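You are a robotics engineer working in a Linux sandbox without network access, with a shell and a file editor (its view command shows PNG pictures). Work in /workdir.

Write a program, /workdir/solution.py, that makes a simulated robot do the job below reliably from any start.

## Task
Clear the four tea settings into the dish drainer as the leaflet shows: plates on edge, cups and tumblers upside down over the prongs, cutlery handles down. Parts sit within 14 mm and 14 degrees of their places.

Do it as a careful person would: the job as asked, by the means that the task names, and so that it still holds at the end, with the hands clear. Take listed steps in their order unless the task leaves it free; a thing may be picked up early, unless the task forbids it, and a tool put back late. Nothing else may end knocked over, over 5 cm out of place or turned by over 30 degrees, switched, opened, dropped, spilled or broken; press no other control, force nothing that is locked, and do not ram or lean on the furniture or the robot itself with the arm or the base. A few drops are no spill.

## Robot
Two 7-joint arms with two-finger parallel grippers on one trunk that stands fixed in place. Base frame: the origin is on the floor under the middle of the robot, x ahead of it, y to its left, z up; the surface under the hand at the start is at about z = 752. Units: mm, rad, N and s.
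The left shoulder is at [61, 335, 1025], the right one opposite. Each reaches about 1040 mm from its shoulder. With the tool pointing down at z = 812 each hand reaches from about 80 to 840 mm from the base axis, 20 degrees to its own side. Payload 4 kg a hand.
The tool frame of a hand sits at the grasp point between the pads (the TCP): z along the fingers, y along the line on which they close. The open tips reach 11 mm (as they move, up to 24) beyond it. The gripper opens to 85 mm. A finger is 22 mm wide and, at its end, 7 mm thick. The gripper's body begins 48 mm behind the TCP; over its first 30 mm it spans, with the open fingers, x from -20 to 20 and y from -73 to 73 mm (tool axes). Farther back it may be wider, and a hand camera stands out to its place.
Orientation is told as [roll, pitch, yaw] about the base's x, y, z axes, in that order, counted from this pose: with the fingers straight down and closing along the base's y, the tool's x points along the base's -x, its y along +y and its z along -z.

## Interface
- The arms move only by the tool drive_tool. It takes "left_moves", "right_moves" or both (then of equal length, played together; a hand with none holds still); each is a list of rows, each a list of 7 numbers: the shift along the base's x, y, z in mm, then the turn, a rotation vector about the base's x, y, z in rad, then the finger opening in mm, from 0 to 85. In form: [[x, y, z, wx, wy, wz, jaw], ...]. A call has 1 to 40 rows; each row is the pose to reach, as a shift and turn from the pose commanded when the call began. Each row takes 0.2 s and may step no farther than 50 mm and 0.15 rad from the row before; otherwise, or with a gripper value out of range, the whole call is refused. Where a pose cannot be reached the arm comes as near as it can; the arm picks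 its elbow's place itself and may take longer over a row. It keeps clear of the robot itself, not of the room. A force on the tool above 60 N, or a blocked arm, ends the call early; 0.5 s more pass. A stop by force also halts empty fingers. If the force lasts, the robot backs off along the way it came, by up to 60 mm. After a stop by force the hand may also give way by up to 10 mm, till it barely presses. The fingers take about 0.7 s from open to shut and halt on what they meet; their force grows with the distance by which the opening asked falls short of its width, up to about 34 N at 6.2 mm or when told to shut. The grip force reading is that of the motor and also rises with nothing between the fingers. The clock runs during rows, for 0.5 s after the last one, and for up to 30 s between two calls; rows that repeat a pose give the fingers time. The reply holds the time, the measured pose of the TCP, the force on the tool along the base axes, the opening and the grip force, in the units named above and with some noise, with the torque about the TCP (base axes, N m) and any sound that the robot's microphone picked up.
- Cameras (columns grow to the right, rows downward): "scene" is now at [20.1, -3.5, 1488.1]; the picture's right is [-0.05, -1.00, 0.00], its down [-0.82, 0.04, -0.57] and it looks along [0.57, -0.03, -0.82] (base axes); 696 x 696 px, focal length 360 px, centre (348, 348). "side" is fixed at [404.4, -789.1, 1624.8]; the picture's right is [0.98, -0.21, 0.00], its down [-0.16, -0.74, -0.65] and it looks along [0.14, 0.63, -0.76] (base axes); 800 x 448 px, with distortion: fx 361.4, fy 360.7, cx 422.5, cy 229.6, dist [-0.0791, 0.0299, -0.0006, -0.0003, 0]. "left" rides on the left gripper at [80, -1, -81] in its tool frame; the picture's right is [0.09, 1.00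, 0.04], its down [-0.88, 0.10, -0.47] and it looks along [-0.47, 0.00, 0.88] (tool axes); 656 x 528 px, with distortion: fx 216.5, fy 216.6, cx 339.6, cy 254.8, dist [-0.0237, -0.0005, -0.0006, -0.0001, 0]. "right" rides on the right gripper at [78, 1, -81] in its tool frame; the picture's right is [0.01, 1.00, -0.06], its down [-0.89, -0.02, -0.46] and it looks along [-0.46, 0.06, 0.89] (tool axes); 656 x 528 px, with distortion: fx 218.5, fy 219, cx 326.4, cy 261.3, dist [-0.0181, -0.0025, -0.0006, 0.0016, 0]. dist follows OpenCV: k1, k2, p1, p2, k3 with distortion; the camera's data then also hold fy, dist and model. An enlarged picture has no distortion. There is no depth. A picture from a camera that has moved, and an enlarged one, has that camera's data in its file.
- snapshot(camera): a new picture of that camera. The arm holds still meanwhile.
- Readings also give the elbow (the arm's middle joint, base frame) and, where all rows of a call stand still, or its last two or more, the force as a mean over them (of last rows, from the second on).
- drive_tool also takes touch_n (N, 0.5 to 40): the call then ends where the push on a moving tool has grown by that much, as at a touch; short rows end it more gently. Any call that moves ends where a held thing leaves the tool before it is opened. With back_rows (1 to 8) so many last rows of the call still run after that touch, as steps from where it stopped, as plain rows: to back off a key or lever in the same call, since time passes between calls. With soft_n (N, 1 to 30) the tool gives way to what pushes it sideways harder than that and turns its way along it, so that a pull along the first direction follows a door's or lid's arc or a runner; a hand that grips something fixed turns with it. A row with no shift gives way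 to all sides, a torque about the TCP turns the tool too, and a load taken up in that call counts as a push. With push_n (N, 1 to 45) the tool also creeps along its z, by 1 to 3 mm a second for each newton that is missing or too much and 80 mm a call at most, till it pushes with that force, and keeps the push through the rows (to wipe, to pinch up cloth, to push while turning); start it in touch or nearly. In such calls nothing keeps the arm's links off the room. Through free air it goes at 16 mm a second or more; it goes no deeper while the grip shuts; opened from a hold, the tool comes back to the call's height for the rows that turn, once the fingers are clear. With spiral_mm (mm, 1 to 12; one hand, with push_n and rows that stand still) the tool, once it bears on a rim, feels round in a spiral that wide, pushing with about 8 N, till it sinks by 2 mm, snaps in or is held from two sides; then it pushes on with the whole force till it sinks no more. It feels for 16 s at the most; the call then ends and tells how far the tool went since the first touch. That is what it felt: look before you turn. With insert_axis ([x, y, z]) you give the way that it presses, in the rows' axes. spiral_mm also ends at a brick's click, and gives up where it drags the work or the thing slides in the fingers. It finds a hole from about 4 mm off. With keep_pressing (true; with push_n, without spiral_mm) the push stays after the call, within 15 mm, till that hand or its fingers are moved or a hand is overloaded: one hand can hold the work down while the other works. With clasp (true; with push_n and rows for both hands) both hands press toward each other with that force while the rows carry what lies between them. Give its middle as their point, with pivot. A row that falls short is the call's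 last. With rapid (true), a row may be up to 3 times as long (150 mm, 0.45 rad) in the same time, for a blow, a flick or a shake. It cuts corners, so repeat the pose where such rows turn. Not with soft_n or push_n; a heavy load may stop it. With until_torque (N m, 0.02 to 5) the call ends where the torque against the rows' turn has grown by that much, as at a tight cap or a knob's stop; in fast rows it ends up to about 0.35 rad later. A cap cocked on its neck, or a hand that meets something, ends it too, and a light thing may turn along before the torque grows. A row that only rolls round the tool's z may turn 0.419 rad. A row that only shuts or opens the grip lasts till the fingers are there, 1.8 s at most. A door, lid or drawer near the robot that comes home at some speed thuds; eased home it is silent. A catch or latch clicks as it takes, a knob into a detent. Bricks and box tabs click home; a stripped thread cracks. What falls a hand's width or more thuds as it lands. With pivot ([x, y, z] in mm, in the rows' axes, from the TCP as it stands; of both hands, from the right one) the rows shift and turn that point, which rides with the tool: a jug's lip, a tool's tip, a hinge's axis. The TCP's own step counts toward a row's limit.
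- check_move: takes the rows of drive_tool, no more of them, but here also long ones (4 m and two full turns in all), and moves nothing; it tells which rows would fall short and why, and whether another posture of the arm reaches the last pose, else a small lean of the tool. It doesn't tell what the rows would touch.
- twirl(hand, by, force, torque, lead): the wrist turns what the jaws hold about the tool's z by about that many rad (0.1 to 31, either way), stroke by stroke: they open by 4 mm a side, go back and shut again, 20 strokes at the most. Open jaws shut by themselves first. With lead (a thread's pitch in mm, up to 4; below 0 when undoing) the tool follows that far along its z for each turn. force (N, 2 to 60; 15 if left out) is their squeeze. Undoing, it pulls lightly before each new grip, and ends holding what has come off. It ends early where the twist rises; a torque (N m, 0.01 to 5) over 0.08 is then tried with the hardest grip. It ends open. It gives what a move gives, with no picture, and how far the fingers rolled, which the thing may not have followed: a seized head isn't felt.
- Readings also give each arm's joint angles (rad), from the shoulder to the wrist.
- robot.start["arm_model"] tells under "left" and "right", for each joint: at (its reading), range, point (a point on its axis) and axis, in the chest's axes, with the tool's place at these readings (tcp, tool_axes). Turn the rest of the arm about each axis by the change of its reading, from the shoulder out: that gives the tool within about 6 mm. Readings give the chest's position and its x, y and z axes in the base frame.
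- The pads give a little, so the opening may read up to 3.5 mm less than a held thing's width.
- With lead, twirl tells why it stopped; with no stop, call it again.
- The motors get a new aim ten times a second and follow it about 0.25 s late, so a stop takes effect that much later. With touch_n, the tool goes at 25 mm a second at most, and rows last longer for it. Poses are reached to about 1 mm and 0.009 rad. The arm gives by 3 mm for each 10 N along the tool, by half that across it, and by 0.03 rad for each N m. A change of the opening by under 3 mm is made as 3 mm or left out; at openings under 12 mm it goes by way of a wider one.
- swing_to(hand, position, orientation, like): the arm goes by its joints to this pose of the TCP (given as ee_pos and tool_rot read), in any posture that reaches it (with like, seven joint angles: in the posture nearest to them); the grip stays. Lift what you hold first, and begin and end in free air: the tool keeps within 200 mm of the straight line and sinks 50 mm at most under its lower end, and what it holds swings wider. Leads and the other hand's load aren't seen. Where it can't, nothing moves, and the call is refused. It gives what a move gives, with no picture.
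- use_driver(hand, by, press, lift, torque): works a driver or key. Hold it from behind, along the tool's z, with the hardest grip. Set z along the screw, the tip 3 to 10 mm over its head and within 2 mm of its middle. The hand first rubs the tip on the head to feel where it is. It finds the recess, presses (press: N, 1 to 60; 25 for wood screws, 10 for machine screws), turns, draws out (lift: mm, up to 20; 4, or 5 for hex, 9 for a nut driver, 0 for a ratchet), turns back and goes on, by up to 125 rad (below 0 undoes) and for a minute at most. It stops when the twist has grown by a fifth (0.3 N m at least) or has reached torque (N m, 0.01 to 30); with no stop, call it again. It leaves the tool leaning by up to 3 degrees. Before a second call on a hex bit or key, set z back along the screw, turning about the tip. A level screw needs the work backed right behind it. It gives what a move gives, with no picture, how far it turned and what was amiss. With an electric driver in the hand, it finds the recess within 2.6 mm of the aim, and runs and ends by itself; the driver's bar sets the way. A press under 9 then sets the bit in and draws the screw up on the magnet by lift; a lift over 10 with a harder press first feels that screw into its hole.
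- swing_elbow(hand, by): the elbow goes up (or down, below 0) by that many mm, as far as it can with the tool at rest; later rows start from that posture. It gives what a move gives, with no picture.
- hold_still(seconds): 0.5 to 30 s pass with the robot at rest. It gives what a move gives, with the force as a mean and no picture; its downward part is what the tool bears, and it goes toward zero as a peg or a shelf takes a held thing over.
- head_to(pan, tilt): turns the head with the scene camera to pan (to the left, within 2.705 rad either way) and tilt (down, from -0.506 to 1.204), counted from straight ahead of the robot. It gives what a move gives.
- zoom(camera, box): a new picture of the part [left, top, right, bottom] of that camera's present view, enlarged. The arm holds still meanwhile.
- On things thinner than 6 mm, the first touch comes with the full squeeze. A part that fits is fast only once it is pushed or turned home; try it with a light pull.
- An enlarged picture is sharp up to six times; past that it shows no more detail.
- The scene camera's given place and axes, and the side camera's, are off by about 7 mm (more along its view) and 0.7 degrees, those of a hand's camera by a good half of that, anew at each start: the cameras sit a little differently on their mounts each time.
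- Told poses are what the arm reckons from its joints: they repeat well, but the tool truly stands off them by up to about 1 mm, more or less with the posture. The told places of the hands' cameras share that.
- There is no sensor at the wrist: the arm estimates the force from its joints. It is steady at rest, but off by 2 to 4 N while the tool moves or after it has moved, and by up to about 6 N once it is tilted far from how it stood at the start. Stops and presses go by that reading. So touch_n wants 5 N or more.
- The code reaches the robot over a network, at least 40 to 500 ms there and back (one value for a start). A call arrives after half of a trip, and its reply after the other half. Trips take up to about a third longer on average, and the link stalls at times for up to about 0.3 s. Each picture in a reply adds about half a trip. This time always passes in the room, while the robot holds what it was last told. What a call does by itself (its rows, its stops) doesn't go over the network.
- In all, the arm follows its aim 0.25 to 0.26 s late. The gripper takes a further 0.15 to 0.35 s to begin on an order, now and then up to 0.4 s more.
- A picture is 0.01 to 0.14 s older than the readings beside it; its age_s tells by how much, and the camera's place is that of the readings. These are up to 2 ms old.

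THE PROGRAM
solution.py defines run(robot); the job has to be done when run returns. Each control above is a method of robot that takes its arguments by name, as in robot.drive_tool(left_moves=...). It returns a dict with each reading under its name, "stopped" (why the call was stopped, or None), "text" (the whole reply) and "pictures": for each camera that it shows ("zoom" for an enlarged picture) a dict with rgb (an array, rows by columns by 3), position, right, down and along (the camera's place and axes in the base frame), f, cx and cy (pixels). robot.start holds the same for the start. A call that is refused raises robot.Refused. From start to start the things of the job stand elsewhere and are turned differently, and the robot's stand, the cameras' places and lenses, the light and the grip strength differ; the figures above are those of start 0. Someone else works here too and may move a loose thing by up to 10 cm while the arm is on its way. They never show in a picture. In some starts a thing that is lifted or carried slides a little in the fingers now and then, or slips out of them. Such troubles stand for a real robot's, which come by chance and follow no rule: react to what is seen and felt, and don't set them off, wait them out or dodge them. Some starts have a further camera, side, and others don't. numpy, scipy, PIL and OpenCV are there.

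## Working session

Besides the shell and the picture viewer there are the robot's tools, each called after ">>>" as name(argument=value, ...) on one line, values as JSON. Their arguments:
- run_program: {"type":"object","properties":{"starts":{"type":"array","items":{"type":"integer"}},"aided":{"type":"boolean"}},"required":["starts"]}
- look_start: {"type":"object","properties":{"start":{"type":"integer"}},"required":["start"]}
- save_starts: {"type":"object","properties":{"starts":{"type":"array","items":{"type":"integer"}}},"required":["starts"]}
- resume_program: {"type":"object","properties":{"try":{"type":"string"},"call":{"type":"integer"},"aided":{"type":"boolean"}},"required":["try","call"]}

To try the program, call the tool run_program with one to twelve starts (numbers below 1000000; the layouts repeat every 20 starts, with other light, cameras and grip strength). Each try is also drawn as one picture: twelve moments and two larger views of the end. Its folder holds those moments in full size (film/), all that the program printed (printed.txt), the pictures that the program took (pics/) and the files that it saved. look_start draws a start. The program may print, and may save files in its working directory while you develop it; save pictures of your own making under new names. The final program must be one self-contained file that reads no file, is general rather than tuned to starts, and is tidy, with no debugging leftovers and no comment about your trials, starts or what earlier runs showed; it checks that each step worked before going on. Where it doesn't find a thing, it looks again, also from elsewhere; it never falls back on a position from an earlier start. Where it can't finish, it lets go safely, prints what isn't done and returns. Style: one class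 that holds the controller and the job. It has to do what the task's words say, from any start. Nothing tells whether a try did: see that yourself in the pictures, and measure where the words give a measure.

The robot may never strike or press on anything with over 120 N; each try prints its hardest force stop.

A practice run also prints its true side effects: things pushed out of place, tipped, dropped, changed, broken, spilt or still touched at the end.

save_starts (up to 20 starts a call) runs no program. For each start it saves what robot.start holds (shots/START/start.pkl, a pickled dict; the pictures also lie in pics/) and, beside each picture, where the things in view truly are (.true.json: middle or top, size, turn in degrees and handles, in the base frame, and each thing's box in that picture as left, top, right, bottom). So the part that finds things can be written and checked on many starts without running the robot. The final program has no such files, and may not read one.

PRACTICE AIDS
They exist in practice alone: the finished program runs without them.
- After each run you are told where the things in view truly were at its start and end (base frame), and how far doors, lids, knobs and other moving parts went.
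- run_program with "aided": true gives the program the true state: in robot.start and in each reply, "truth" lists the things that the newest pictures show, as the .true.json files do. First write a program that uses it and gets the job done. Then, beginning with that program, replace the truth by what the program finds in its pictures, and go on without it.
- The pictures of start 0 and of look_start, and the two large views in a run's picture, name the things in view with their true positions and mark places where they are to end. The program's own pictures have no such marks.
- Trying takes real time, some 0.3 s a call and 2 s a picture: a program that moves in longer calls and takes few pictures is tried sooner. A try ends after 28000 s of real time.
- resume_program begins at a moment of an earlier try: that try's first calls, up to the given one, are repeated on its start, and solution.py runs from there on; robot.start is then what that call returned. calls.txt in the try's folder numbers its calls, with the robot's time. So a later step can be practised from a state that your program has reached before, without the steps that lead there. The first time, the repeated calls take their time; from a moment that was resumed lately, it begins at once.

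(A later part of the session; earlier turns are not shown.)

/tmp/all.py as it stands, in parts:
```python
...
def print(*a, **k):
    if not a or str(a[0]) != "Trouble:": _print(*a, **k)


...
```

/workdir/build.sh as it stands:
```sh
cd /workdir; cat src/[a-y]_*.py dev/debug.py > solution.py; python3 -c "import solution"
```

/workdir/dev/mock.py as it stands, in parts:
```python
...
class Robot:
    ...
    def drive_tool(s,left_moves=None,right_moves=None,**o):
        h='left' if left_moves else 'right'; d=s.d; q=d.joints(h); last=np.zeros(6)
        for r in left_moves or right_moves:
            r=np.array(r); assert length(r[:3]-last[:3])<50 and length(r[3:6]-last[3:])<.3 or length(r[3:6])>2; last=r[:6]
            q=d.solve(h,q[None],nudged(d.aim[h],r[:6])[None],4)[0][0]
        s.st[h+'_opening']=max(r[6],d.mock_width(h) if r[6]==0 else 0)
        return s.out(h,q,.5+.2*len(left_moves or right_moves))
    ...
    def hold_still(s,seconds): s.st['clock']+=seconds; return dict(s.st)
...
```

```bash
cd /workdir && cat src/d_match.py; grep -n "def solids_of" -A28 src/b_arm.py
```

```text
    # ------------------------------------------------------------ matching outlines

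    def prepare(self, view):
        """Adds to a view its maps of colour, of edge directions and of how far it sees past the arms."""
        smooth = cv2.GaussianBlur(view.rgb.astype(np.float32), (0, 0), 1.1)
        grey = self.grey[view.camera]
        red, green, blue = np.moveaxis(np.log(smooth * (grey.mean() / grey) + 8), 2, 0)
        bluish = np.clip((blue - red - 0.12) / 0.15, 0, 1) * np.clip((green - red) / 0.06, 0, 1)
        yellow = np.clip((green - blue - 0.45) / 0.25, 0, 1) * np.clip((0.55 - red + green) / 0.15, 0, 1)
        level = cv2.blur(smooth, (25, 25)) + 30
        dx, dy = (cv2.Sobel(smooth, -1, *order, scale=1 / 8) / level for order in ((1, 0), (0, 1)))
        doubled = np.dstack([(dx * dx - dy * dy).mean(2), (2 * dx * dy).mean(2)])
        power = length(doubled, axis=2)
        floor = 4 * np.median(power) + 1e-4
        view.maps = {"plate": bluish, "cup": bluish, "tumbler": yellow,
                     **dict.fromkeys(("fork", "spoon", "drainer"), 1 - bluish),
                     "edges": doubled / (cv2.dilate(power, np.ones((5, 5))) + floor)[..., None]}
        view.open = np.full(power.shape, 1e4, np.float32)
        points, radii = np.concatenate([arm[0][0] for arm in view.arms]), np.concatenate([arm[1] for arm in view.arms])
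        depths, pixels = self.depth(view, points), self.project(view, points).astype(int)
        for k in np.argsort(-depths):
            if depths[k] > 2 * radii[k]:
                size = int((radii[k] + 1) * view.focal[0] / depths[k])
                cv2.circle(view.open, pixels[k].tolist(), size, float(depths[k]), -1)
        view.clear = view.open.copy()

    @staticmethod
    def edge_map(view, blur):
        """The edge directions of a view, spread over about this many pixels."""
        blur = 2 ** (round(2 * np.log2(np.clip(blur, 0.7, 16))) / 2)
        if blur not in view.maps:
            spread = cv2.GaussianBlur(view.maps["edges"], (0, 0), blur) * np.float32(np.hypot(blur, 1))
            view.maps[blur] = spread / np.sqrt(0.6 + 0.4 * (spread ** 2).sum(2, keepdims=True))
        return view.maps[blur]

    def contours(self, kind, poses, eye):
        """In a thing's own frame, the lines where it shows edges to an eye and points where it shows its colour."""
        eye = np.einsum("nij,ni->nj", poses[:, :3, :3], eye - poses[:, :3, 3]) / self.scale
        if kind in CUTLERY:
            _, beside, above = unit(eye * [0, 1, 1]).T[..., None, None]
            spine = edge_of(kind) * [1, 0, 1]
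            across = edge_of(kind) * EY * np.sign(above) - 1.1 * beside * EZ
            head = [(spine + part * across)[:, -5:] * (np.abs(above) > 0.3) for part in (-0.75, -0.39, 0.39, 0.75)]
            head.append(np.stack(head, 1)[:, :, 0])
            if kind == "spoon":
                sight = unit(carry(inverse(BOWL), eye))[:, None]
                level = unit(np.cross(sight, EZ))
                down = np.cross(sight, level)
                angles = np.arccos(0.6 / np.maximum(0.6, -down[..., 2:])) * np.linspace(-1, 1, 9)[:, None]
                head = [carry(BOWL, np.cos(angles) * down + np.sin(angles) * level)]
            return [spine + across, spine - across] + head, spine[None, 2:-5]
        if kind == "drainer":
            lines = [hole + HOLE_RADIUS * heading(np.arange(13) * 30 * DEG) for hole in self.holes()]
            for (left, near, _), (right, far, z) in (BLOCK, TRAY):
                corners = np.array([(left, near, z), (right, near, z), (right, far, z), (left, far, z)])
                lines += list(np.linspace(corners, np.roll(corners, 1, 0), 16, axis=1))
            return [line[None] for line in lines], self.holes()[None] + 14 * EX
        shape, (x, y, z) = ROUND[kind], eye.T
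        mouth, foot = np.array(shape.mouth), np.array(shape.foot)
        side = np.arccos(np.clip((foot[0] + (mouth[0] - foot[0]) * z / mouth[1]) / np.hypot(x, y), -1, 1))

        def arc(circle, span, count):
            angles = np.arctan2(y, x)[:, None] + span[:, None] * np.linspace(-1, 1, count)
            return circle[0] * heading(angles) + circle[1] * EZ

        rim = np.where(z > mouth[1], np.pi, side)
        walls = np.stack([arc(circle, side, 2) for circle in np.linspace(foot, mouth, 8)], 2)
        walls *= (np.sin(side) > 0.01)[:, None, None, None]
        lines = [arc(mouth, rim, 29), arc(foot, np.where(z < 0, np.pi, side), 25), walls[:, 0], walls[:, 1]]
        lines += [arc(ring, np.pi * (z > mouth[1] + 0.3 * np.hypot(x, y)), 25) for ring in shape.rings]
        if kind == "plate":
            return lines, arc((52, 12), rim, 20)
        skin = [arc(foot + part * (mouth - foot), 0.7 * side, 5) for part in (0.2, 0.5, 0.8)]
        return lines, np.concatenate(skin + [arc(mouth - (1.1, 0.3), rim, 12)], 1)

    def in_sight(self, view, kind, points):
        """The pixels of a table of points, and which of them nothing hides."""
        pixels = self.project(view, points).astype(np.float32)
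        shown = cv2.remap(view.clear, pixels, None, cv2.INTER_NEAREST) > np.maximum(self.depth(view, points), 1)
        if kind in CUTLERY:
            local = carry(inverse(self.rack), points) / self.scale
            shown &= ((local < BLOCK[0]) | (local > BLOCK[1] - 4)).any(2)
        return pixels, shown

    @staticmethod
    def alignment(edges, directions):
        """From 1 where edges run along these directions in a picture to -1 where they cross them."""
        dx, dy = np.moveaxis(unit(directions), -1, 0)
        return -edges[..., 0] * (dx * dx - dy * dy) - edges[..., 1] * 2 * dx * dy

    def wrong_end(self, view, kind, poses):
        """Counts the points of a thing's white ring that show the colour of its other end, and all those in sight."""
        if kind not in WHITE_RING:
            return np.zeros((2, len(poses)))
        radius, top, bottom, least = WHITE_RING[kind]
        slope = np.einsum("ni,ni->n", poses[:, :3, 2], unit(view.pose[:3, 3] - carry(poses, (top + bottom) / 2 * EZ)))
        ring = radius * heading(np.arange(12) * 30 * DEG) + np.where(slope > 0, top, bottom)[:, None, None] * EZ
        pixels, shown = self.in_sight(view, kind, carry(poses, self.scale * ring))
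        blue = cv2.remap(view.maps[kind], pixels, None, cv2.INTER_LINEAR)
        shown &= np.abs(slope[:, None]) > least
        return (np.abs(blue - (slope[:, None] < 0)) * shown).sum(1), shown.sum(1)

    def trace(self, view, kind, poses, lines, blur):
        """For each piece of some lines on a thing: how well an edge runs along it, its weight in sight and in all."""
        points = np.concatenate(lines, 1)
        joined = np.concatenate([np.arange(line.shape[1]) > 0 for line in lines])[1:]
        pixels, shown = self.in_sight(view, kind, carry(poses, self.scale * points))
        middles, steps = (pixels[:, 1:] + pixels[:, :-1]) / 2, np.diff(pixels, axis=1)
        density = view.focal[0] / length(poses[:, :3, 3] - view.pose[:3, 3], axis=1).mean()
        edges = cv2.remap(self.edge_map(view, blur * density), middles, None, cv2.INTER_LINEAR)
        weight = joined * length(steps, axis=2) / density
        if kind in CUTLERY:
            weight = weight * (1 + CROSSWISE_WEIGHT * np.abs(unit(np.diff(points, axis=1))[..., 1]))
        return self.alignment(edges, steps), weight * (shown[:, 1:] & shown[:, :-1]), weight

    def match(self, views, kind, poses, blur=1.0):
        """For each pose of a thing: how well its edges and its colours show, and how much of it is in sight."""
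        sums = np.zeros((7, len(poses)))
        blanks = [np.linspace(*ends, 4)[None] * (1, side, 1) for ends in BLANKS.get(kind, ()) for side in (1, -1)]
        lying = (np.abs(poses[:, 2, 0]) < 0.8) & (poses[:, 2, 3] < self.table + 110)
        for view in views:
            lines, skin = self.contours(kind, poses, view.pose[:3, 3])
            aligned, shown, weight = self.trace(view, kind, poses, lines, blur)
            pixels, clear = self.in_sight(view, kind, carry(poses, self.scale * skin))
            colour = cv2.remap(view.maps[kind], pixels, None, cv2.INTER_LINEAR)
            parts = (aligned * shown, shown, weight, colour * clear, clear)
            sums += [*(part.sum(1) for part in parts), *self.wrong_end(view, kind, poses)]
            if "unchanged" in view.maps:
                unchanged = cv2.remap(view.maps["unchanged"], pixels, None, cv2.INTER_LINEAR)
                sums[5:] += (unchanged * clear).sum(1), clear.sum(1)
            if blanks and lying.any():
                aligned, shown, _ = self.trace(view, kind, poses, blanks, blur)
                sums[0] -= (np.maximum(aligned, 0) * shown).sum(1) * lying
        sums[2] += 1e-6
        edge, colour, wrong = sums[0] / (0.75 * sums[1] + 0.25 * sums[2]), *(sums[3::2] / (sums[4::2] + 1))
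        return Record(score=edge * (0.3 + 0.7 * np.sqrt(colour)) * (1 - 0.7 * wrong ** 2), shown=sums[1] / sums[2])

    def scores(self, views, kind, poses, blur):
        return np.concatenate([self.match(views, kind, part, blur).score
                               for part in np.array_split(np.array(poses), len(poses) // 1500 + 1)])

    def fit(self, views, kind, seeds, freedom, blur=3.0):
        """The pose that matches best near the seeds, at a cost that grows with the freedom it uses."""
        seeds, pivot = np.reshape(seeds, (-1, 4, 4)), freedom.pivot
        changes, count, reach = np.zeros((len(seeds), 6)), 14 * np.count_nonzero(freedom.spread), 1.0
        while reach * blur > 0.125:
            draws = self.random.normal(size=(len(seeds), max(count, 200 // len(seeds)), 6))
            draws *= reach * self.random.choice([0.0, 0.3, 0.8], draws.shape) * (freedom.spread > 0)
            draws[:, 0] = 0
            draws = (draws + changes[:, None]).reshape(-1, 6)
            tried = nudged(np.eye(4), draws * freedom.spread) @ inverse(pivot)
            tried = np.repeat(seeds @ pivot, len(draws) // len(seeds), 0) @ tried
            scores = self.match(views, kind, tried, max(0.5, reach * blur)).score - 0.005 * (draws ** 2).sum(1)
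            scores = scores.reshape(len(seeds), -1)
            order = np.argsort(-scores.max(1))[:max(1, int(0.75 * len(seeds)))]
            best = order * scores.shape[1] + scores.argmax(1)[order]
            seeds, changes, reach = seeds[order], draws[best], 0.78 * reach
        return tried[best[0]]

    def outline(self, view, thing):
        lines = self.contours(thing.kind, thing.pose[None], view.pose[:3, 3])[0]
        return [self.project(view, carry(thing.pose, self.scale * line[0])).astype(np.int32) for line in lines]

    @staticmethod
    def pixels_across(view, point, width):
        return int(width * view.focal[0] / length(point - view.pose[:3, 3])) + 1

    def cover(self, view, image, thing, margin):
        """Blanks a thing and a margin round it in an image of a view."""
        lines = self.outline(view, thing)
        border = np.r_[lines[0], lines[1][::-1]] if thing.kind in CUTLERY else cv2.convexHull(np.vstack(lines))
        cv2.fillPoly(image, [border], 0)
        cv2.polylines(image, [border, *lines[2:]], True, 0, self.pixels_across(view, self.middle(thing), 2 * margin))

    def mask(self, views, thing, also_behind=()):
        """Marks what the other things hide of this one, or all that they cover while its place is unknown."""
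        for view in views:
            if not view.maps:
                self.prepare(view)
            view.clear, eye = view.open.copy(), view.pose[:3, 3]
            distance = np.inf if thing.pose is None else length(self.middle(thing) - eye)
            for other in self.things:
                if other is thing or other.pose is None or self.depth(view, self.middle(other)) < 40:
                    continue
                lies_under = other.kind == "plate" and abs(other.pose[2, 2]) > 0.9 and thing.kind in CUTLERY
                if not lies_under and (length(self.middle(other) - eye) < distance or other.kind in also_behind):
                    self.cover(view, view.clear, other, 5 if "unchanged" in view.maps else 1.5)

    def middle(self, thing):
        return carry(thing.pose, self.scale * middle_of(thing.kind))

    def spot_handle(self, views, cup):
        """Turns a cup's pose about its axis to where the views so far show its handle: a blue bar with two edges."""
        spun = cup.pose @ pose(rotation=turn(EZ, np.arange(144) * 2.5 * DEG))
        points, body = carry(spun, self.scale * HANDLE), self.solids_of("cup", cup.pose)[:1]
        self.mask(views, cup, also_behind=("plate", "cup"))
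        for view in views:
            for line in self.outline(view, cup):
                cv2.polylines(view.clear, [line], False, 0, self.pixels_across(view, self.middle(cup), 2.5))
            sight = unit(view.pose[:3, 3] - points)
            across = unit(np.cross(np.gradient(points, axis=1), sight))
            pixels, shown = self.in_sight(view, "cup", points)
            shown &= self.gap(points[:, :, None] + sight[:, :, None] * np.arange(3, 70, 2)[:, None], 0, body) > 0
            blue, *beside = (self.sample(view, view.maps["cup"], points + k * across) for k in (0, -6, 6))
            edge_map = self.edge_map(view, self.pixels_across(view, self.middle(cup), 0.6))
            edges = sum(self.sample(view, edge_map, points + k * across) for k in (-2.8, 2.8))
            signs = ((blue - 0.5) * (1 - np.minimum(*beside))
                     + 0.3 * (blue * self.alignment(edges, np.gradient(pixels, axis=1)) - 0.4))
            cup.votes = 0.85 * cup.votes + (signs * shown).mean(1)
        best = np.argmax(ndimage.gaussian_filter1d(cup.votes, 1.5, mode="wrap"))
        cup.pose, cup.votes = spun[best], np.roll(cup.votes, -best)
139:    def solids_of(self, kind, frame):
140-        if kind == "plate":
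141-            rings, boxes = [(0, 44, 0, 6), (44, 51, 3, 11), (51, 58, 8, 15), (58, 74.7, 13, 18)], []
142-        elif kind in VESSELS:
143-            rings = [(0, ROUND[kind].mouth[0] - 0.5, 0, ROUND[kind].mouth[1])]
144-            boxes = [((20, -3.5, 12), (45, 3.5, 46))] * (kind == "cup")
145-        else:
146-            edge = edge_of(kind)
147-            parts = [np.r_[edge[k:k + 4], edge[k:k + 4] * [1, -1, 1]] for k in range(0, len(edge) - 1, 3)]
148-            rings, boxes = [], [(part.min(0) - EZ, part.max(0) + EZ) for part in parts]
149-        return ([self.ring(frame, *self.scale * np.array(ring)) for ring in rings]
150-                + [self.box(frame, *self.scale * np.array(box)) for box in boxes])
151-
152-    def rack_solids(self):
153-        s = self.scale
154-        boxes = [((-210, -143, 0), (210, 143, RACK_FLOOR)), BLOCK]
155-        boxes += [((-190, v - 2.5, 0), (-15, v + 2.5, PEG_TOP)) for v in (26.6, 80)]
156-        boxes += [((-210, v - 2.5, 0), (-4, v + 2.5, 31)) for v in (10.6, 95.6)]
157-        boxes += [((-210, v - 3, 0), (210, v + 3, 34)) for v in (-140, 140)]
158-        boxes += [((u - 3, -143, 0), (u + 3, 143, 34)) for u in (-207, 207)]
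159-        boxes += [((u - 2, v - 2, 0), (u + 2, v + 2, PRONG_TOP[kind])) for kind, u in PRONG_U.items() for v in PRONG_V]
160-        return [self.box(self.rack, s * np.array(low), s * np.array(high)) for low, high in boxes]
161-
162-    def solids(self, *without):
163-        """The table, then all that stands on it, but for the given things and those in the hands."""
164-        skipped = [id(thing) for thing in (*without, *self.held.values())]
165-        solids = [self.box(np.eye(4), (-300, -1500, 0), (2500, 1500, self.table))] + self.furniture
166-        solids += [] if self.rack is None else self.rack_solids()
167-        for thing in self.things:
```

```bash
cd /workdir && export OMP_NUM_THREADS=1 OPENBLAS_NUM_THREADS=1 && cat dev/sw.py; python3 -W ignore dev/sw.py 4 033s144:44 45 47 48 49 50 52 53 56 57 58 59; grep -n "" runs/033_start144/calls.txt | awk -F'[: ]+' '$0 ~ /./' | sed -n 1,3p
```

```text
# python3 dev/sw.py COLS run:n[r] ...   (r = raw)
import sys; sys.path.insert(0,'/workdir/dev')
from off import *
cols=int(sys.argv[1]); ims=[]; run=None
for a in sys.argv[2:]:
    if ':' in a: run,a=a.split(':'); run=run.replace('s','_start')
    d,v=load(run,int(a.rstrip('r')))
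    im=np.ascontiguousarray(np.clip(v.rgb*1.25,0,255).astype(np.uint8)) if a.endswith('r') else show(d,v,mask=False)
    im=cv2.resize(im,(660,530)); cv2.putText(im,run[9:]+':'+a+' '+v.camera,(5,20),0,.7,(255,255,0),2); ims.append(im)
w=min(660,1800//cols); save(tile(ims,cols,w,w*530//660))
1:1 2.7 s drive_tool
2:2 4.3 s drive_tool
3:3 5.6 s head_to
```

View /workdir/dev/m.png

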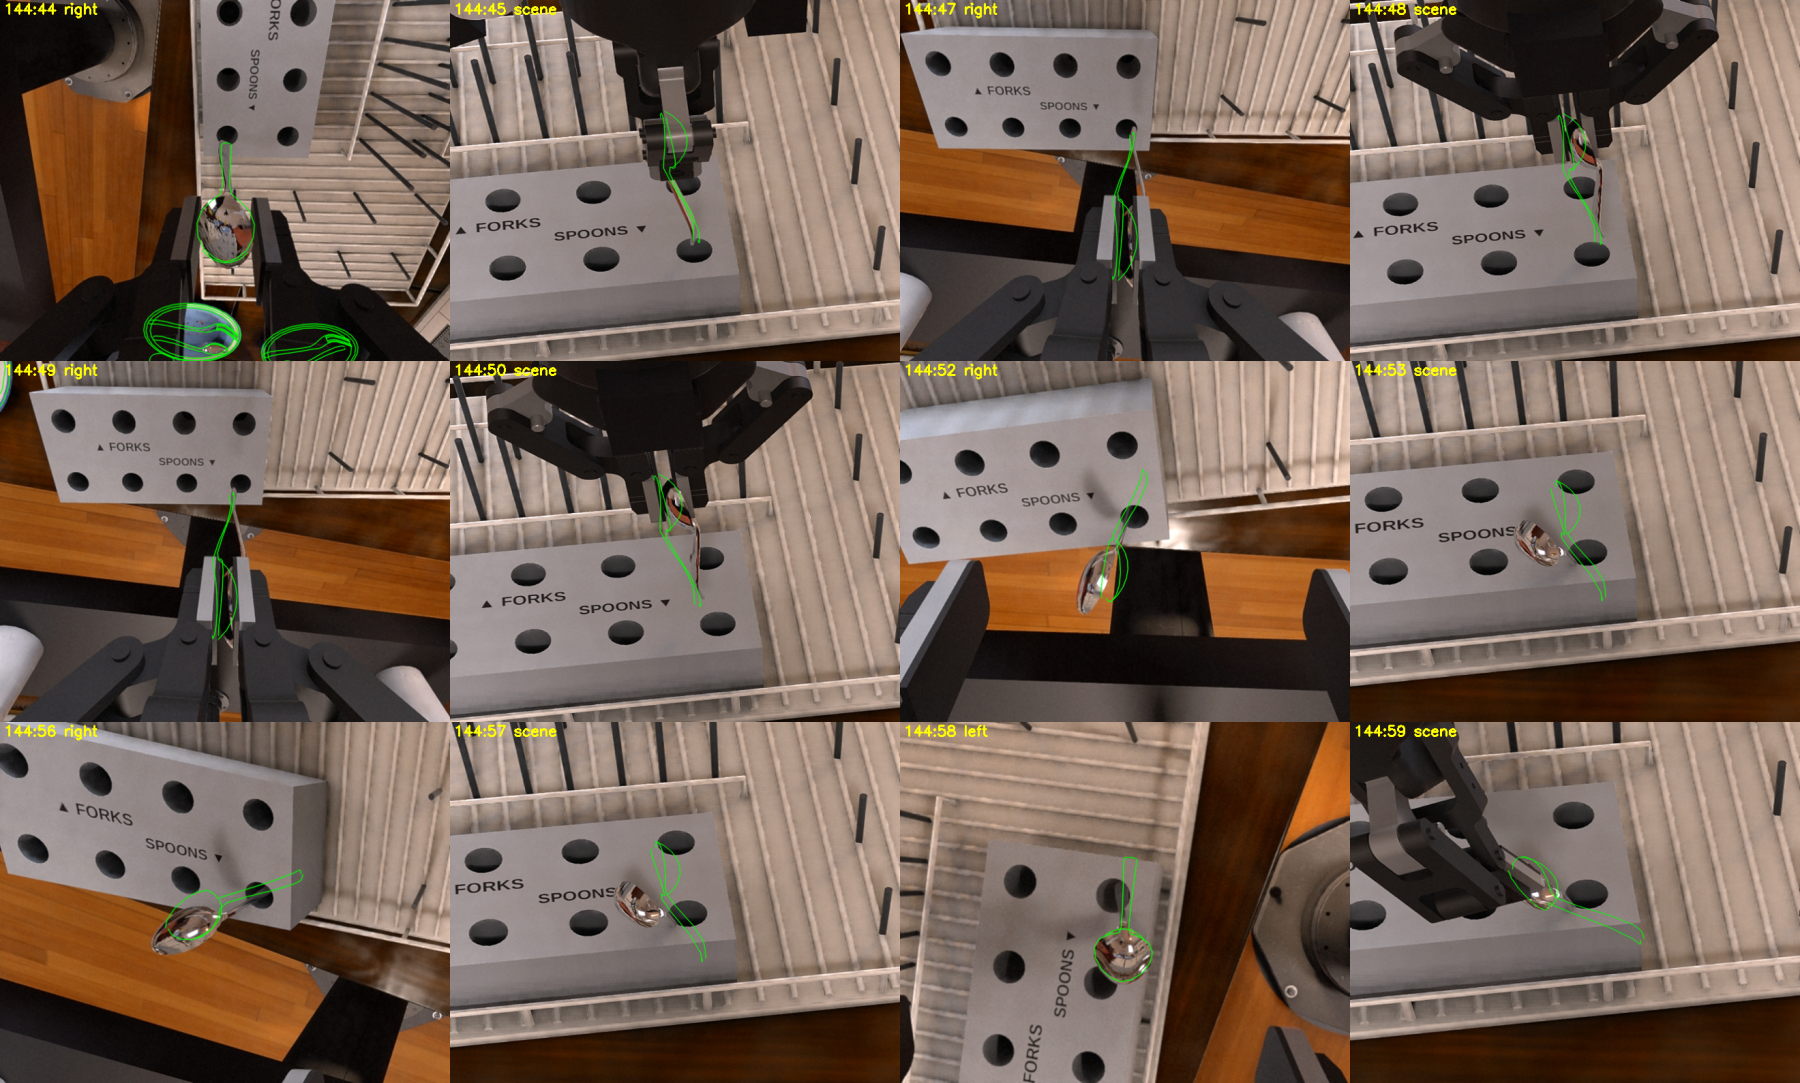

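```bash
cd /workdir && awk '$1>=170 && $1<=190' runs/033_start144/log.txt | cut -c1-260; grep -E " 1[78][0-9]\.[0-9] s" runs/033_start144/calls.txt | tr '\n' ';'; echo; awk '$1>=140 && $1<=166' runs/031_start121/log.txt | cut -c1-260;  grep -E " 1[56][0-9]\.[0-9] s" runs/031_start121/calls.txt | tr '\n' ';'; echo; for r in runs/033_start*; do awk '/place (left|right)/{p=1} /FIT spoon/{k="spoon"} /FIT (fork|plate|cup|tumbler)/{k="o"} /touched/{ if(k=="spoon") printf "%s %.1f %s %s %s | ", $1,$3,$4,$5,$6 }' $r/log.txt; echo; done | cut -c1-220
```

```text
 170 taken 24.8 want 24.6 [0.1, 1.5, 2.3] [-1.2, 0.4, 0.0]
 173 place right 3 cost 0.6 z [ 0.  0. -1.] [ 0.4  0.6 -0.7  1.2  0.4  1.4  0.6]
 179   v45 FIT spoon 0.46 [427.  41. 892.] y-47 t88 | err [ 0.  -0.8 -1.3] y78 t90  [ 1.6  1.9 -0. ] d [ 0.3 -0.6  0.2  1.7  1.6 -0.4] 0 0.46 0.44
 179   drainer 0.65 0.83
 187    short: right stopped in row 9 (right hand): the force on the tool changed by as much as was asked; the commanded pose now lies on the row's line, as far along as the tool got [ 0.9 -0.  -6.9 -0.  -0.   0. ] [ 0.4  0.9 -0.9  1.4  0.8  1.3  0.3] ['clock:
 189 TROUBLE a spoon has rolled flat between the fingers
 189 ===== spoon 1
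 189 place right 3 cost 0.9 z [-0. -0. -1.] [ 0.7  0.6 -0.2  1.2  0.1  1.5 -0.7]
101 170.4 s drive_tool;102 172.0 s drive_tool;103 173.3 s drive_tool;104 176.7 s drive_tool;105 178.0 s drive_tool;106 178.9 s drive_tool;107 179.2 s zoom;108 179.5 s zoom;109 180.3 s zoom;110 181.4 s drive_tool;111 184.8 s drive_tool;112 187.3 s drive_tool;113 188.7 s drive_tool;
 145   v37 FIT spoon 0.48 [406.  65. 813.] y120 t94 | err [0.8 0.5 0.9] y77 t96  [ 5.8  3.1 -0.4] d [ 0.6  0.9  0.3 -0.6 -2.6  1.9] 0 0.41 0.54
 145 SEAT spoon 3 [-2.2  0.5  1.1] [ 2.7 -3.7  1.7]
 145 ===== spoon 0
 152   v38 refit fork 0.75 [597. 335. 765.] y-35 t2 | err [-0.4 -0.8 -0.2] y-34 t9  [-1.1 -1.1  8.1] d [-0.3 -1.2  0.  -0.  -0.  -0.7]
 152   v38 refit plate 0.88 [586. 318. 753.] y-0 t0 | err [ 1.1 -2.4  0. ] y-124 t0   d [-0.6 -1.5  0.   0.   0.  -0. ]
 152   v38 refit spoon 0.80 [574. 298. 763.] y146 t2 | err [-0.1 -1.6  0.3] y146 t5  [0.3 0.4 2. ] d [-0.2 -1.1  0.  -0.  -0.   0.8]
 152 pick left handle cost 0.7 z [ 0. -0. -1.] jaw 19 [-0.3  0.8 -0.7  1.5  0.5  1.   0.1]
 156   v39 refit fork 0.70 [596. 335. 765.] y-35 t2 | err [-0.8 -1.3 -0.2] y-34 t9  [-1.2 -1.1  8.1] d [-0.4 -0.5  0.  -0.   0.   0.1]
 156   v39 refit spoon 0.80 [574. 298. 763.] y146 t2 | err [-0.2 -1.9  0.3] y146 t5  [0.4 0.6 2. ] d [-0.1 -0.3  0.   0.   0.   0.2]
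 159 gripped 5.7 want 6.0 [1.7, -0.9, 2.0]
 162 meet cost 1.8 [-300.   34.  189.] [-0.5  0.8 -0.1  1.4 -0.6  1.3 -0.9] [ 0.4  1.  -0.5  1.  -0.2  0.8 -2.1]
104 150.8 s drive_tool;105 151.6 s drive_tool;106 151.7 s zoom;107 154.4 s drive_tool;108 155.8 s drive_tool;109 155.9 s zoom;110 158.0 s drive_tool;111 159.4 s drive_tool;112 160.4 s drive_tool;113 161.7 s drive_tool;114 166.9 s drive_tool;115 169.6 s drive_tool;
150 -0.1 [-0.4, -2.2, -0.2] | 211 2.4 [-1.0, -1.1, 1.7] | 272 1.3 [0.4, 1.4, 1.5] | 333 1.1 [1.8, 1.0, 1.5] | 
146 0.0 [0.6, -0.6, 1.2] | 201 1.0 [0.4, 0.7, 1.2] | 266 2.8 [0.6, 1.0, 2.1] | 331 1.5 [-0.9, 0.3, -0.1] | 
136 -0.4 [-1.6, 0.6, 2.9] | 245 0.1 [0.0, -0.8, 0.2] | 302 -0.9 [3.6, 0.5, 2.6] | 369 -1.3 [1.3, 0.2, 1.0] | 
154 0.2 [-1.1, 0.7, 2.5] | 218 -1.7 [-0.3, 0.8, 0.9] | 284 -0.1 [-0.1, -0.5, 0.7] | 358 1.2 [0.1, 1.3, -0.1] | 
127 2.4 [-0.8, 0.7, -0.4] | 181 0.8 [-0.1, 1.2, 0.2] | 250 1.4 [-0.4, 1.8, 1.1] | 318 1.7 [-0.9, -0.4, -0.2] | 
148 -0.3 [2.4, 0.6, -0.9] | 208 -0.1 [2.5, -0.3, -0.6] | 270 0.5 [0.6, 1.0, 3.4] | 337 0.9 [-0.6, 0.6, 1.9] | 
207 4.7 [0.4, 0.6, 1.4] | 712 0.7 [-0.1, 3.6, 0.2] | 782 0.2 [0.0, -0.7, 1.7] | 848 0.7 [-0.6, -0.7, 2.0] | 
132 -2.4 [0.4, -0.8, 1.1] | 186 -0.7 [1.4, -0.4, 0.5] | 245 -0.2 [1.2, -0.1, -2.0] | 311 0.3 [0.2, 0.4, -0.7] | 
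149 -0.8 [0.6, -0.6, -1.2] | 203 -1.0 [-0.1, -0.2, 0.1] | 260 1.3 [-0.5, 0.1, 0.2] | 327 0.3 [-0.4, -1.4, -0.8] | 
153 0.2 [1.2, -2.7, 1.2] | 222 -1.3 [1.7, -1.7, 0.7] | 299 0.7 [1.5, 1.4, 0.4] | 369 0.6 [2.2, 0.5, 1.0] | 
141 1.9 [-0.6, 0.3, 1.9] | 202 2.3 [-0.5, -0.9, 2.0] | 263 2.3 [1.1, -0.8, 3.3] | 325 1.3 [0.2, -0.3, 2.5] | 
134 1.2 [-0.4, 0.9, 0.0] | 189 0.8 [-0.1, -1.1, -1.0] | 248 0.5 [0.5, 0.3, -0.5] | 315 0.8 [-0.5, 0.5, -0.8] | 
```

```bash
cd /workdir && cat > solution.py <<'EOF'
import numpy as np
def run(robot):
    hand = "right"
    r = robot.hold_still(seconds=0.5)
    z0 = r[hand + "_ee_pos"][2]
    def show(tag, r):
        print(tag, "t%.1f" % r["clock"], "dz %.2f" % (r[hand + "_ee_pos"][2] - z0), "open", r[hand + "_opening"], r[hand + "_force"], r[hand+"_gripper_force"], (r["stopped"] or "")[:30])
    show("start", r)
    for stride, n in ((0.35, 3), (0.35, 4), (0.35, 5), (0.5, 5), (1, 6), (1, 8), (1, 12)):
        k = int(min(40, 14 / stride))
        r = robot.drive_tool(right_moves=[[0, 0, -stride * (i + 1), 0, 0, 0, 0] for i in range(k)], touch_n=n)
        show("creep %.2f %d" % (stride, n), r)
        if r[hand + "_opening"] < 15:
            break
        up = z0 - r[hand + "_ee_pos"][2]
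        r = robot.drive_tool(right_moves=[[0, 0, up + 5, 0, 0, 0, 0]])
        r = robot.drive_tool(right_moves=[[0, 0, z0 - r[hand + "_ee_pos"][2], 0, 0, 0, 0]])
        show("  back", r)
EOF
grep -n -E "rolled|slipped|short" runs/031_start121/log.txt | head -5 | cut -c1-250; sed -n 158,166p runs/031_start121/calls.txt | tr '\n' ';'
```

```text
51: 138    short: right stopped in row 11 (right hand): the force on the tool changed by as much as was asked; the commanded pose now lies on the row's line, as far along as the tool got [-0.1 -0.6 -8.8 -0.  -0.   0. ] [ 0.8  0.7 -0.1  1.4  0.1  1.1 
70: 192    short: right stopped in row 9 (right hand): the force on the tool changed by as much as was asked; the commanded pose now lies on the row's line, as far along as the tool got [-0.1  0.3 -8.8  0.   0.  -0. ] [ 0.9  0.8 -0.   1.2  0.1  1.2 -
88: 242 TROUBLE a spoon slipped out of the left hand
156: 579    short: left stopped in row 12 (left hand): the force on the tool changed by as much as was asked; the commanded pose now lies on the row's line, as far along as the tool got [ 0.5  0.1 -6.1 -0.   0.  -0. ] [ 0.   0.5 -0.4  2.   0.2  0.7  
168: 600    short: left stopped in row 4 (left hand): the force on the tool changed by as much as was asked; the commanded pose now lies on the row's line, as far along as the tool got [-0.8 -0.  -3.5  0.   0.   0. ] [ 0.1  0.7  0.1  2.   0.1  0.7 -0
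158 224.5 s zoom;159 224.7 s zoom;160 226.6 s drive_tool;161 228.8 s drive_tool;162 230.4 s drive_tool;163 231.6 s drive_tool;164 232.9 s drive_tool;165 240.3 s drive_tool;166 241.5 s drive_tool;
```

>>> resume_program(try="033_start144", call=111)

```text
start 144: the program ran to its end; ended at 200 s after 5 calls; force stops 0; side effects: tea spoon0 is still touched; picture: runs/034_start144/film.png
truly, at the start (base frame, mm): dish drainer middle [546.0, 9.0, 799.0], turned -81.0 degrees; blue cake plate middle [490.0, 320.0, 759.0], turned -75.0 degrees; cake fork middle [485.0, 340.0, 771.0], turned 15.0 degrees; coffee spoon middle [496.0, 299.0, 770.0], turned 21.0 degrees; blue cup middle [435.0, 526.0, 777.0], turned 108.0 degrees; yellow tumbler middle [535.0, 489.0, 789.0], turned 92.0 degrees; blue cake plate middle [683.0, 334.0, 759.0], turned -117.0 degrees; cake fork middle [693.0, 352.0, 771.0], turned -27.0 degrees; coffee spoon middle [674.0, 315.0, 770.0], turned -27.0 degrees; blue cup middle [631.0, 464.0, 777.0], turned 44.0 degrees; yellow tumbler middle [724.0, 475.0, 789.0], turned 53.0 degrees; blue cake plate middle [435.0, -330.0, 759.0], turned -91.0 degrees; cake fork middle [435.0, -309.0, 771.0], turned -1.0 degrees; coffee spoon middle [435.0, -351.0, 770.0], turned -1.0 degrees; blue cup middle [569.0, -454.0, 777.0], turned 89.0 degrees; yellow tumbler middle [389.0, -442.0, 789.0], turned -142.0 degrees
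truly, at the end (base frame, mm): dish drainer middle [546.0, 9.0, 799.0], turned -81.0 degrees; blue cake plate middle [490.0, 320.0, 759.0], turned -75.0 degrees; cake fork middle [485.0, 340.0, 771.0], turned 15.0 degrees; coffee spoon middle [432.0, 42.0, 821.0], turned 147.0 degrees; blue cup middle [435.0, 526.0, 777.0], turned 108.0 degrees; yellow tumbler middle [535.0, 489.0, 789.0], turned 92.0 degrees; blue cake plate middle [683.0, 334.0, 759.0], turned -117.0 degrees; cake fork middle [693.0, 352.0, 771.0], turned -27.0 degrees; coffee spoon middle [674.0, 315.0, 770.0], turned -27.0 degrees; blue cup middle [631.0, 464.0, 777.0], turned 44.0 degrees; yellow tumbler middle [724.0, 475.0, 789.0], turned 53.0 degrees; blue cake plate middle [435.0, -330.0, 759.0], turned -91.0 degrees; cake fork middle [435.0, -309.0, 771.0], turned -1.0 degrees; coffee spoon middle [435.0, -351.0, 770.0], turned -1.0 degrees; blue cup middle [569.0, -454.0, 777.0], turned 89.0 degrees; yellow tumbler middle [389.0, -442.0, 789.0], turned -142.0 degrees
start t186.0 dz 0.00 open 24.1 [1.3, 2.9, -0.1] 37.0 
creep 0.35 3 t191.9 dz -7.00 open 24.1 [1.0, 1.9, 0.4] 36.9 stopped in row 26 (right hand)
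  back t193.8 dz -0.50 open 24.1 [1.2, 2.4, 1.0] 36.9 
creep 0.35 4 t199.9 dz -7.20 open 8.6 [-0.4, 0.9, 1.4] 37.3 stopped in row 27 (right hand)
```

```bash
cd /workdir && sh build.sh && cat dev/off.py && cat dev/debug.py && grep -E "FIT|SEAT|touched" runs/032_start121/log.txt | head -6 | cut -c1-200
```

```text
import pickle,numpy as np,cv2,sys,subprocess,glob,time
src=''.join(open(f).read() for f in sorted(glob.glob('/workdir/src/[a-y]_*.py')))
open('/tmp/all.py','w').write(src+open('/workdir/dev/debug.py').read()); sys.path.insert(0,'/tmp')
from all import *
np.set_printoptions(precision=2,suppress=True,linewidth=170)
def fake(s,D=None):
    st=pickle.load(open(f'/workdir/shots/{s}/start.pkl','rb'))
    d=Dishwasher(Record(start=st))
    if D: d.rack,d.scale,d.table,d.grey,d.camera_error=D['rack'],D['scale'],D['table'],D['grey'],D['err']
    return d
def ortho(d,v,frame,hx,hy,res,tick=10):
    g=d.grid(frame,hx,hy,res); im=np.ascontiguousarray(np.clip(d.sample(v,v.rgb,g)*1.3,0,255).astype(np.uint8)[::-1])
    for x in range(-int(hx/tick)*tick,int(hx)+1,tick):
        for y in range(-int(hy/tick)*tick,int(hy)+1,tick):
            cv2.drawMarker(im,(int((x+hx)/res),int((hy-y)/res)),(0,255,0) if x and y else (255,255,0),cv2.MARKER_CROSS,7,1)
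        cv2.putText(im,str(x),(int((x+hx)/res)-10,12),0,.45,(255,255,255),1)
    return im
def save(im,name='/workdir/dev/m.png'): cv2.imwrite(name,np.ascontiguousarray(im[...,::-1]))
def tile(ims,cols,w,h):
    ims=[cv2.resize(np.clip(i,0,255).astype(np.uint8),(w,h),interpolation=cv2.INTER_AREA) for i in ims]
    while len(ims)%cols: ims.append(ims[0]*0)
    return np.vstack([np.hstack(ims[k:k+cols]) for k in range(0,len(ims),cols)])
def draw(d,v,kind,P,im=None,col=(0,255,0)):
    if im is None: im=np.ascontiguousarray(np.clip(v.rgb*1.2,0,255).astype(np.uint8))
    for l in d.contours(kind,P[None],v.pose[:3,3])[0]:
        cv2.polylines(im,[(d.project(v,carry(P,d.scale*l[0]))*16).astype(np.int32)],False,col,1,cv2.LINE_AA,4)
    return im
def prep(d,v):
    v.rgb=v.rgb.astype(np.float32)
    if not hasattr(v,'arms'): v.arms=[]
    d.prepare(v); return v
KIND=lambda t: next((k for k in ('plate','cup','tumbler','fork','spoon') if k in t['name']),None)
def tpose(d,t):
    k=KIND(t); c=np.array(t['centre']); yaw=t['yaw']*DEG if 'yaw' in t else 0
    if k in CUTLERY: return pose(c,turn(EZ,yaw)@turn(EY,2.2*DEG))
    if k=='cup': c=c-10.2*d.scale*heading(yaw)
    return pose((c[0],c[1],d.table),turn(EZ,yaw))
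_C={}
def records(run):
    if run not in _C:
        R=[]
        with open(f'/workdir/runs/{run}/views.pkl','rb') as f:
            while True:
                try: R.append(pickle.load(f))
                except EOFError: break
        _C[run]=(R,sorted(glob.glob(f'/workdir/runs/{run}/pics/*_zoom.png'),key=lambda p:int(p.split('/')[-1].split('_')[0])))
    return _C[run]
def load(run,n):
    import copy
    R,F=records(run); r=copy.deepcopy(R[n-1]); d=fake(0,r); d.state=r['state']; d.things=r['things']; d.held=r['held']; d.mount=r['mount']; d.furniture=r['furniture']; d.seen=r['truth']
    d.log=lambda *a:print(*a); d.aim={h:d.tool(h) for h in HANDS}
    p=dict(r['picture'],rgb=cv2.imread(F[n-1])[...,::-1]); v=d.view_of(r['camera'],p); d.prepare(v); return d,v
def show(d,v,things=None,mask=True):
    im=np.ascontiguousarray(np.clip(v.rgb*1.25,0,255).astype(np.uint8))
    if mask: im[cv2.morphologyEx((v.clear>5000).astype(np.uint8),cv2.MORPH_GRADIENT,np.ones((2,2)))>0]=(255,0,255)
    for t in (d.things if things is None else things):
        if t.pose is not None and (d.middle(t)-v.pose[:3,3])@v.pose[:3,2]>40:
            draw(d,v,t.kind,t.pose,im)
            if t.kind=='cup': cv2.polylines(im,[d.project(v,carry(t.pose,d.scale*HANDLE)).astype(np.int32)],False,(255,0,0),1)
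    return im
def reload(d,run,n):
    """view n of a run with d's calibration"""
    R,F=records(run); r=R[n-1]; keep=d.state,d.held; d.state,d.held=r['state'],r['held']
    v=d.view_of(r['camera'],dict(r['picture'],rgb=cv2.imread(F[n-1])[...,::-1])); d.state,d.held=keep; return v
def resurvey(run,n,res=None):
    """the survey whose last tile is view n; first survey from dev/res/<res>.pkl or the run's own"""
    d,_=load(run,n); R,F=records(run); d.travel=lambda *a,**k:None; d.plan_parking=lambda *a:0
    def build(n):
        it=iter(range(n-7,n+1)); d.zoom=lambda *a:reload(d,run,next(it)); keep=d.state; d.state=R[n-1]['state']; v=d.survey(); d.state=keep; return v
    if res:
        S=pickle.load(open(f'/workdir/dev/res/{res}.pkl','rb')); d.lens=S['lens']; f=d.first_survey=S['first_survey']; f.rgb=f.rgb.astype(np.float32)
    else:
        import json; J=json.load(open(sorted(glob.glob(f'/workdir/runs/{run}/pics/*_scene.json'))[1])); d.lens['scene']=dict(J,rgb=np.zeros((696,696,3),np.uint8))
        k=next(r['n'] for r in R[1:] if r['camera']=='scene')+7; d.first_survey=build(k); d.first_survey.things=[t for t in R[k+8]['things'] if t.pose is not None]
    return d,build(n)
def recal(d,run):
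    """redo the calibration of an old run with the present code; things move along with the drainer's change"""
    T,S,rack,sc=pickle.load(open('/workdir/dev/cal.pkl','rb'))[run]; R,F=records(run)
    import json; J=json.load(open(sorted(glob.glob(f'/workdir/runs/{run}/pics/*_scene.json'))[1])); d.lens['scene']=dict(R[0]['picture'],f=J['f'],cx=J['cx'],cy=J['cy'],rgb=np.zeros((696,696,3),np.uint8))
    old=d.view_of('scene',d.lens['scene']); P=np.array([d.middle(t) for t in R[22]['things'] if t.kind in ROUND and t.pose is not None]); px=d.project(old,P)
    d.adjust(S); new=d.view_of('scene',d.lens['scene']); rays=np.c_[(px-new.centre)/new.focal,np.ones(len(px))]*800; H=carry(d.rack,d.scale*d.holes())
    d.adjust_head(np.r_[carry(new.pose,rays),H],np.r_[P,H])
_S={}
def first(d,run):
    """gives d the first survey of a run >= 029"""
    import json
    J=json.load(open(sorted(glob.glob(f'/workdir/runs/{run}/pics/*_scene.json'))[1])); d.lens['scene']=dict(J,rgb=np.zeros((696,696,3),np.uint8))
    if run not in _S:
        _S.clear(); R,F=records(run); k=next(r['n'] for r in R[1:] if r['camera']=='scene'); e,_=load(run,k); e.lens=d.lens; e.travel=lambda *a,**k:None; e.plan_parking=lambda *a:0
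        it=iter(range(k,k+8)); e.zoom=lambda *a:reload(e,run,next(it)); v=_S[run]=e.survey(4)
        v.things=[t for t in R[k+17]['things'] if t.pose is not None]
    d.first_survey=_S[run]; d.first_finds=_S[run].things
def resurvey(run,n):
    d,_=load(run,n); R,F=records(run); first(d,run); d.travel=lambda *a,**k:None; d.plan_parking=lambda *a:0; d.nview=n
    it=iter(range(n-7,n+1)); d.zoom=lambda *a:reload(d,run,next(it)); return d,d.survey(4)

    def log(self, *words):
        if not hasattr(self, "logfile"):
            self.logfile = open("log.txt", "w"); np.set_printoptions(precision=1, suppress=True, linewidth=200)
        print("%4.0f" % self.state["clock"], *words, file=self.logfile, flush=True)
        if str(words[0]).startswith("====="):
            import pickle
            with open("states.pkl", "ab") as f:
                pickle.dump({k: x for k, x in vars(self).items() if k not in ("robot", "logfile", "state", "seen", "first_survey", "lens", "take_bearings", "inspect")} | {"clock": self.state["clock"]}, f)

    def true_pose(self, kind, near):
        best = None
        for t in getattr(self, "seen", []):
            if kind in t["name"]:
                d = length(np.array(t["centre"]) - near)
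                if d < 60 and (best is None or d < best[0]): best = (d, t)

    def report(self, what, thing, score, *more):
        c = carry(thing.pose, self.scale * (middle_of(thing.kind) + [10.2 * (thing.kind == "cup"), 0, 1.1 * (thing.kind == "plate")]))
        t = self.true_pose(thing.kind, c)
        tilt = np.arccos(np.clip(thing.pose[2, 2], -1, 1)) / DEG
        yaw = np.arctan2(thing.pose[1, 0], thing.pose[0, 0]) / DEG
        self.log("  v%d" % getattr(self, "nview", 0), what, thing.kind, "%.2f" % score, c.round(), "y%.0f t%.0f" % (yaw, tilt),
                 *(("| err", c - t["centre"], "y%.0f t%s" % (t["yaw"], t.get("tilt", 0)), {k: v for k, v in t.items() if k not in ("name", "centre", "size", "yaw", "tilt", "box", "foot_top_z", "handles")} or "", unit(np.array(t["centre"]) - t["handles"][0]) / DEG - thing.pose[:3, 0] / DEG if thing.kind in CUTLERY and "handles" in t else "") if t else ()), *more)

    def keep_view(self, camera, picture):
        import pickle
        self.nview = getattr(self, "nview", 0) + 1
        with open("views.pkl", "ab") as f:
            pickle.dump(dict(n=self.nview, camera=camera, picture={k: v for k, v in picture.items() if k != "rgb"}, truth=self.seen,
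                             state={k: v for k, v in self.state.items() if k not in ("pictures", "truth", "text", "arm_model")},
                             things=self.things, held=self.held, rack=self.rack, scale=self.scale, table=self.table, grey=self.grey,
                             err=self.camera_error, furniture=self.furniture, mount=self.mount), f)

    def trouble(self, trouble):
        if self.state["clock"] > getattr(self, "limit", 3300): raise ValueError("practice time is up")


_print = print
def print(*a, **k):
    if not a or str(a[0]) != "Trouble:": _print(*a, **k)


def run(robot):
    import traceback
    if robot.start["clock"] > 1:
        import pickle, glob
        d = Dishwasher.__new__(Dishwasher)
        vars(d).update(pickle.load(open(min(glob.glob("/workdir/dev/res/*.pkl"), key=lambda p: abs(float(p.split("/")[-1][:-4]) - robot.start["clock"])), "rb")))
        d.robot, d.state = robot, dict(robot.start)
        d.aim = {h: d.tool(h) for h in HANDS}; d.jaw = {h: 0.0 if d.held[h] else min(85.0, max(0.0, d.opening(h))) for h in HANDS}
        d.take_bearings = lambda: None; d.nview = 0
        if any(t.tries == 99 for t in d.things): d.inspect = lambda *a: None; d.limit = d.state["clock"] + 450
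    else:
        d = Dishwasher(robot)
    try:
    except Exception:
        d.log(traceback.format_exc()); print(traceback.format_exc()[-600:])
 249   v2 FIT spoon 0.47 [419. 199. 879.] y-89 t79 | err [ 0.1 -2.2  1.4] y-108 t83  [-3.8  4.2  0.6] d [-2.   7.8 -1.4 11.1  0.6 -2.5] 0 0.54 0.38
 251   v4 FIT spoon 0.54 [416. 209. 900.] y-88 t82 | err [-4.8 -4.4 10.3] y-108 t83  [-3.9  4.2  0.3] d [-6.4  5.8  7.5  7.6  0.5 -0.4] 1 0.58 0.56
 255 touched 67.44112622301532 [1.6, -0.4, 1.3]
 261   v7 FIT spoon 0.50 [424. 193. 878.] y-145 t86 | err [-1.2 -0.6  8.5] y160 t90  [4.3 6.4 0.1] d [ 3.7  2.6 -1.6  2.8 -4.6 -0.2] 0 0.56 0.37
 267 touched 9.108408063589081 [1.2, -0.5, 2.9]
 276   v10 FIT spoon 0.48 [421. 190. 811.] y72 t99 | err [ 1.  -3.1 -0.1] y66 t98  [ 0.6 -1.8  0.2] d [  0.7  -2.2 -10.   -5.7   1.8  -5.7] 1 0.48 0.56
```

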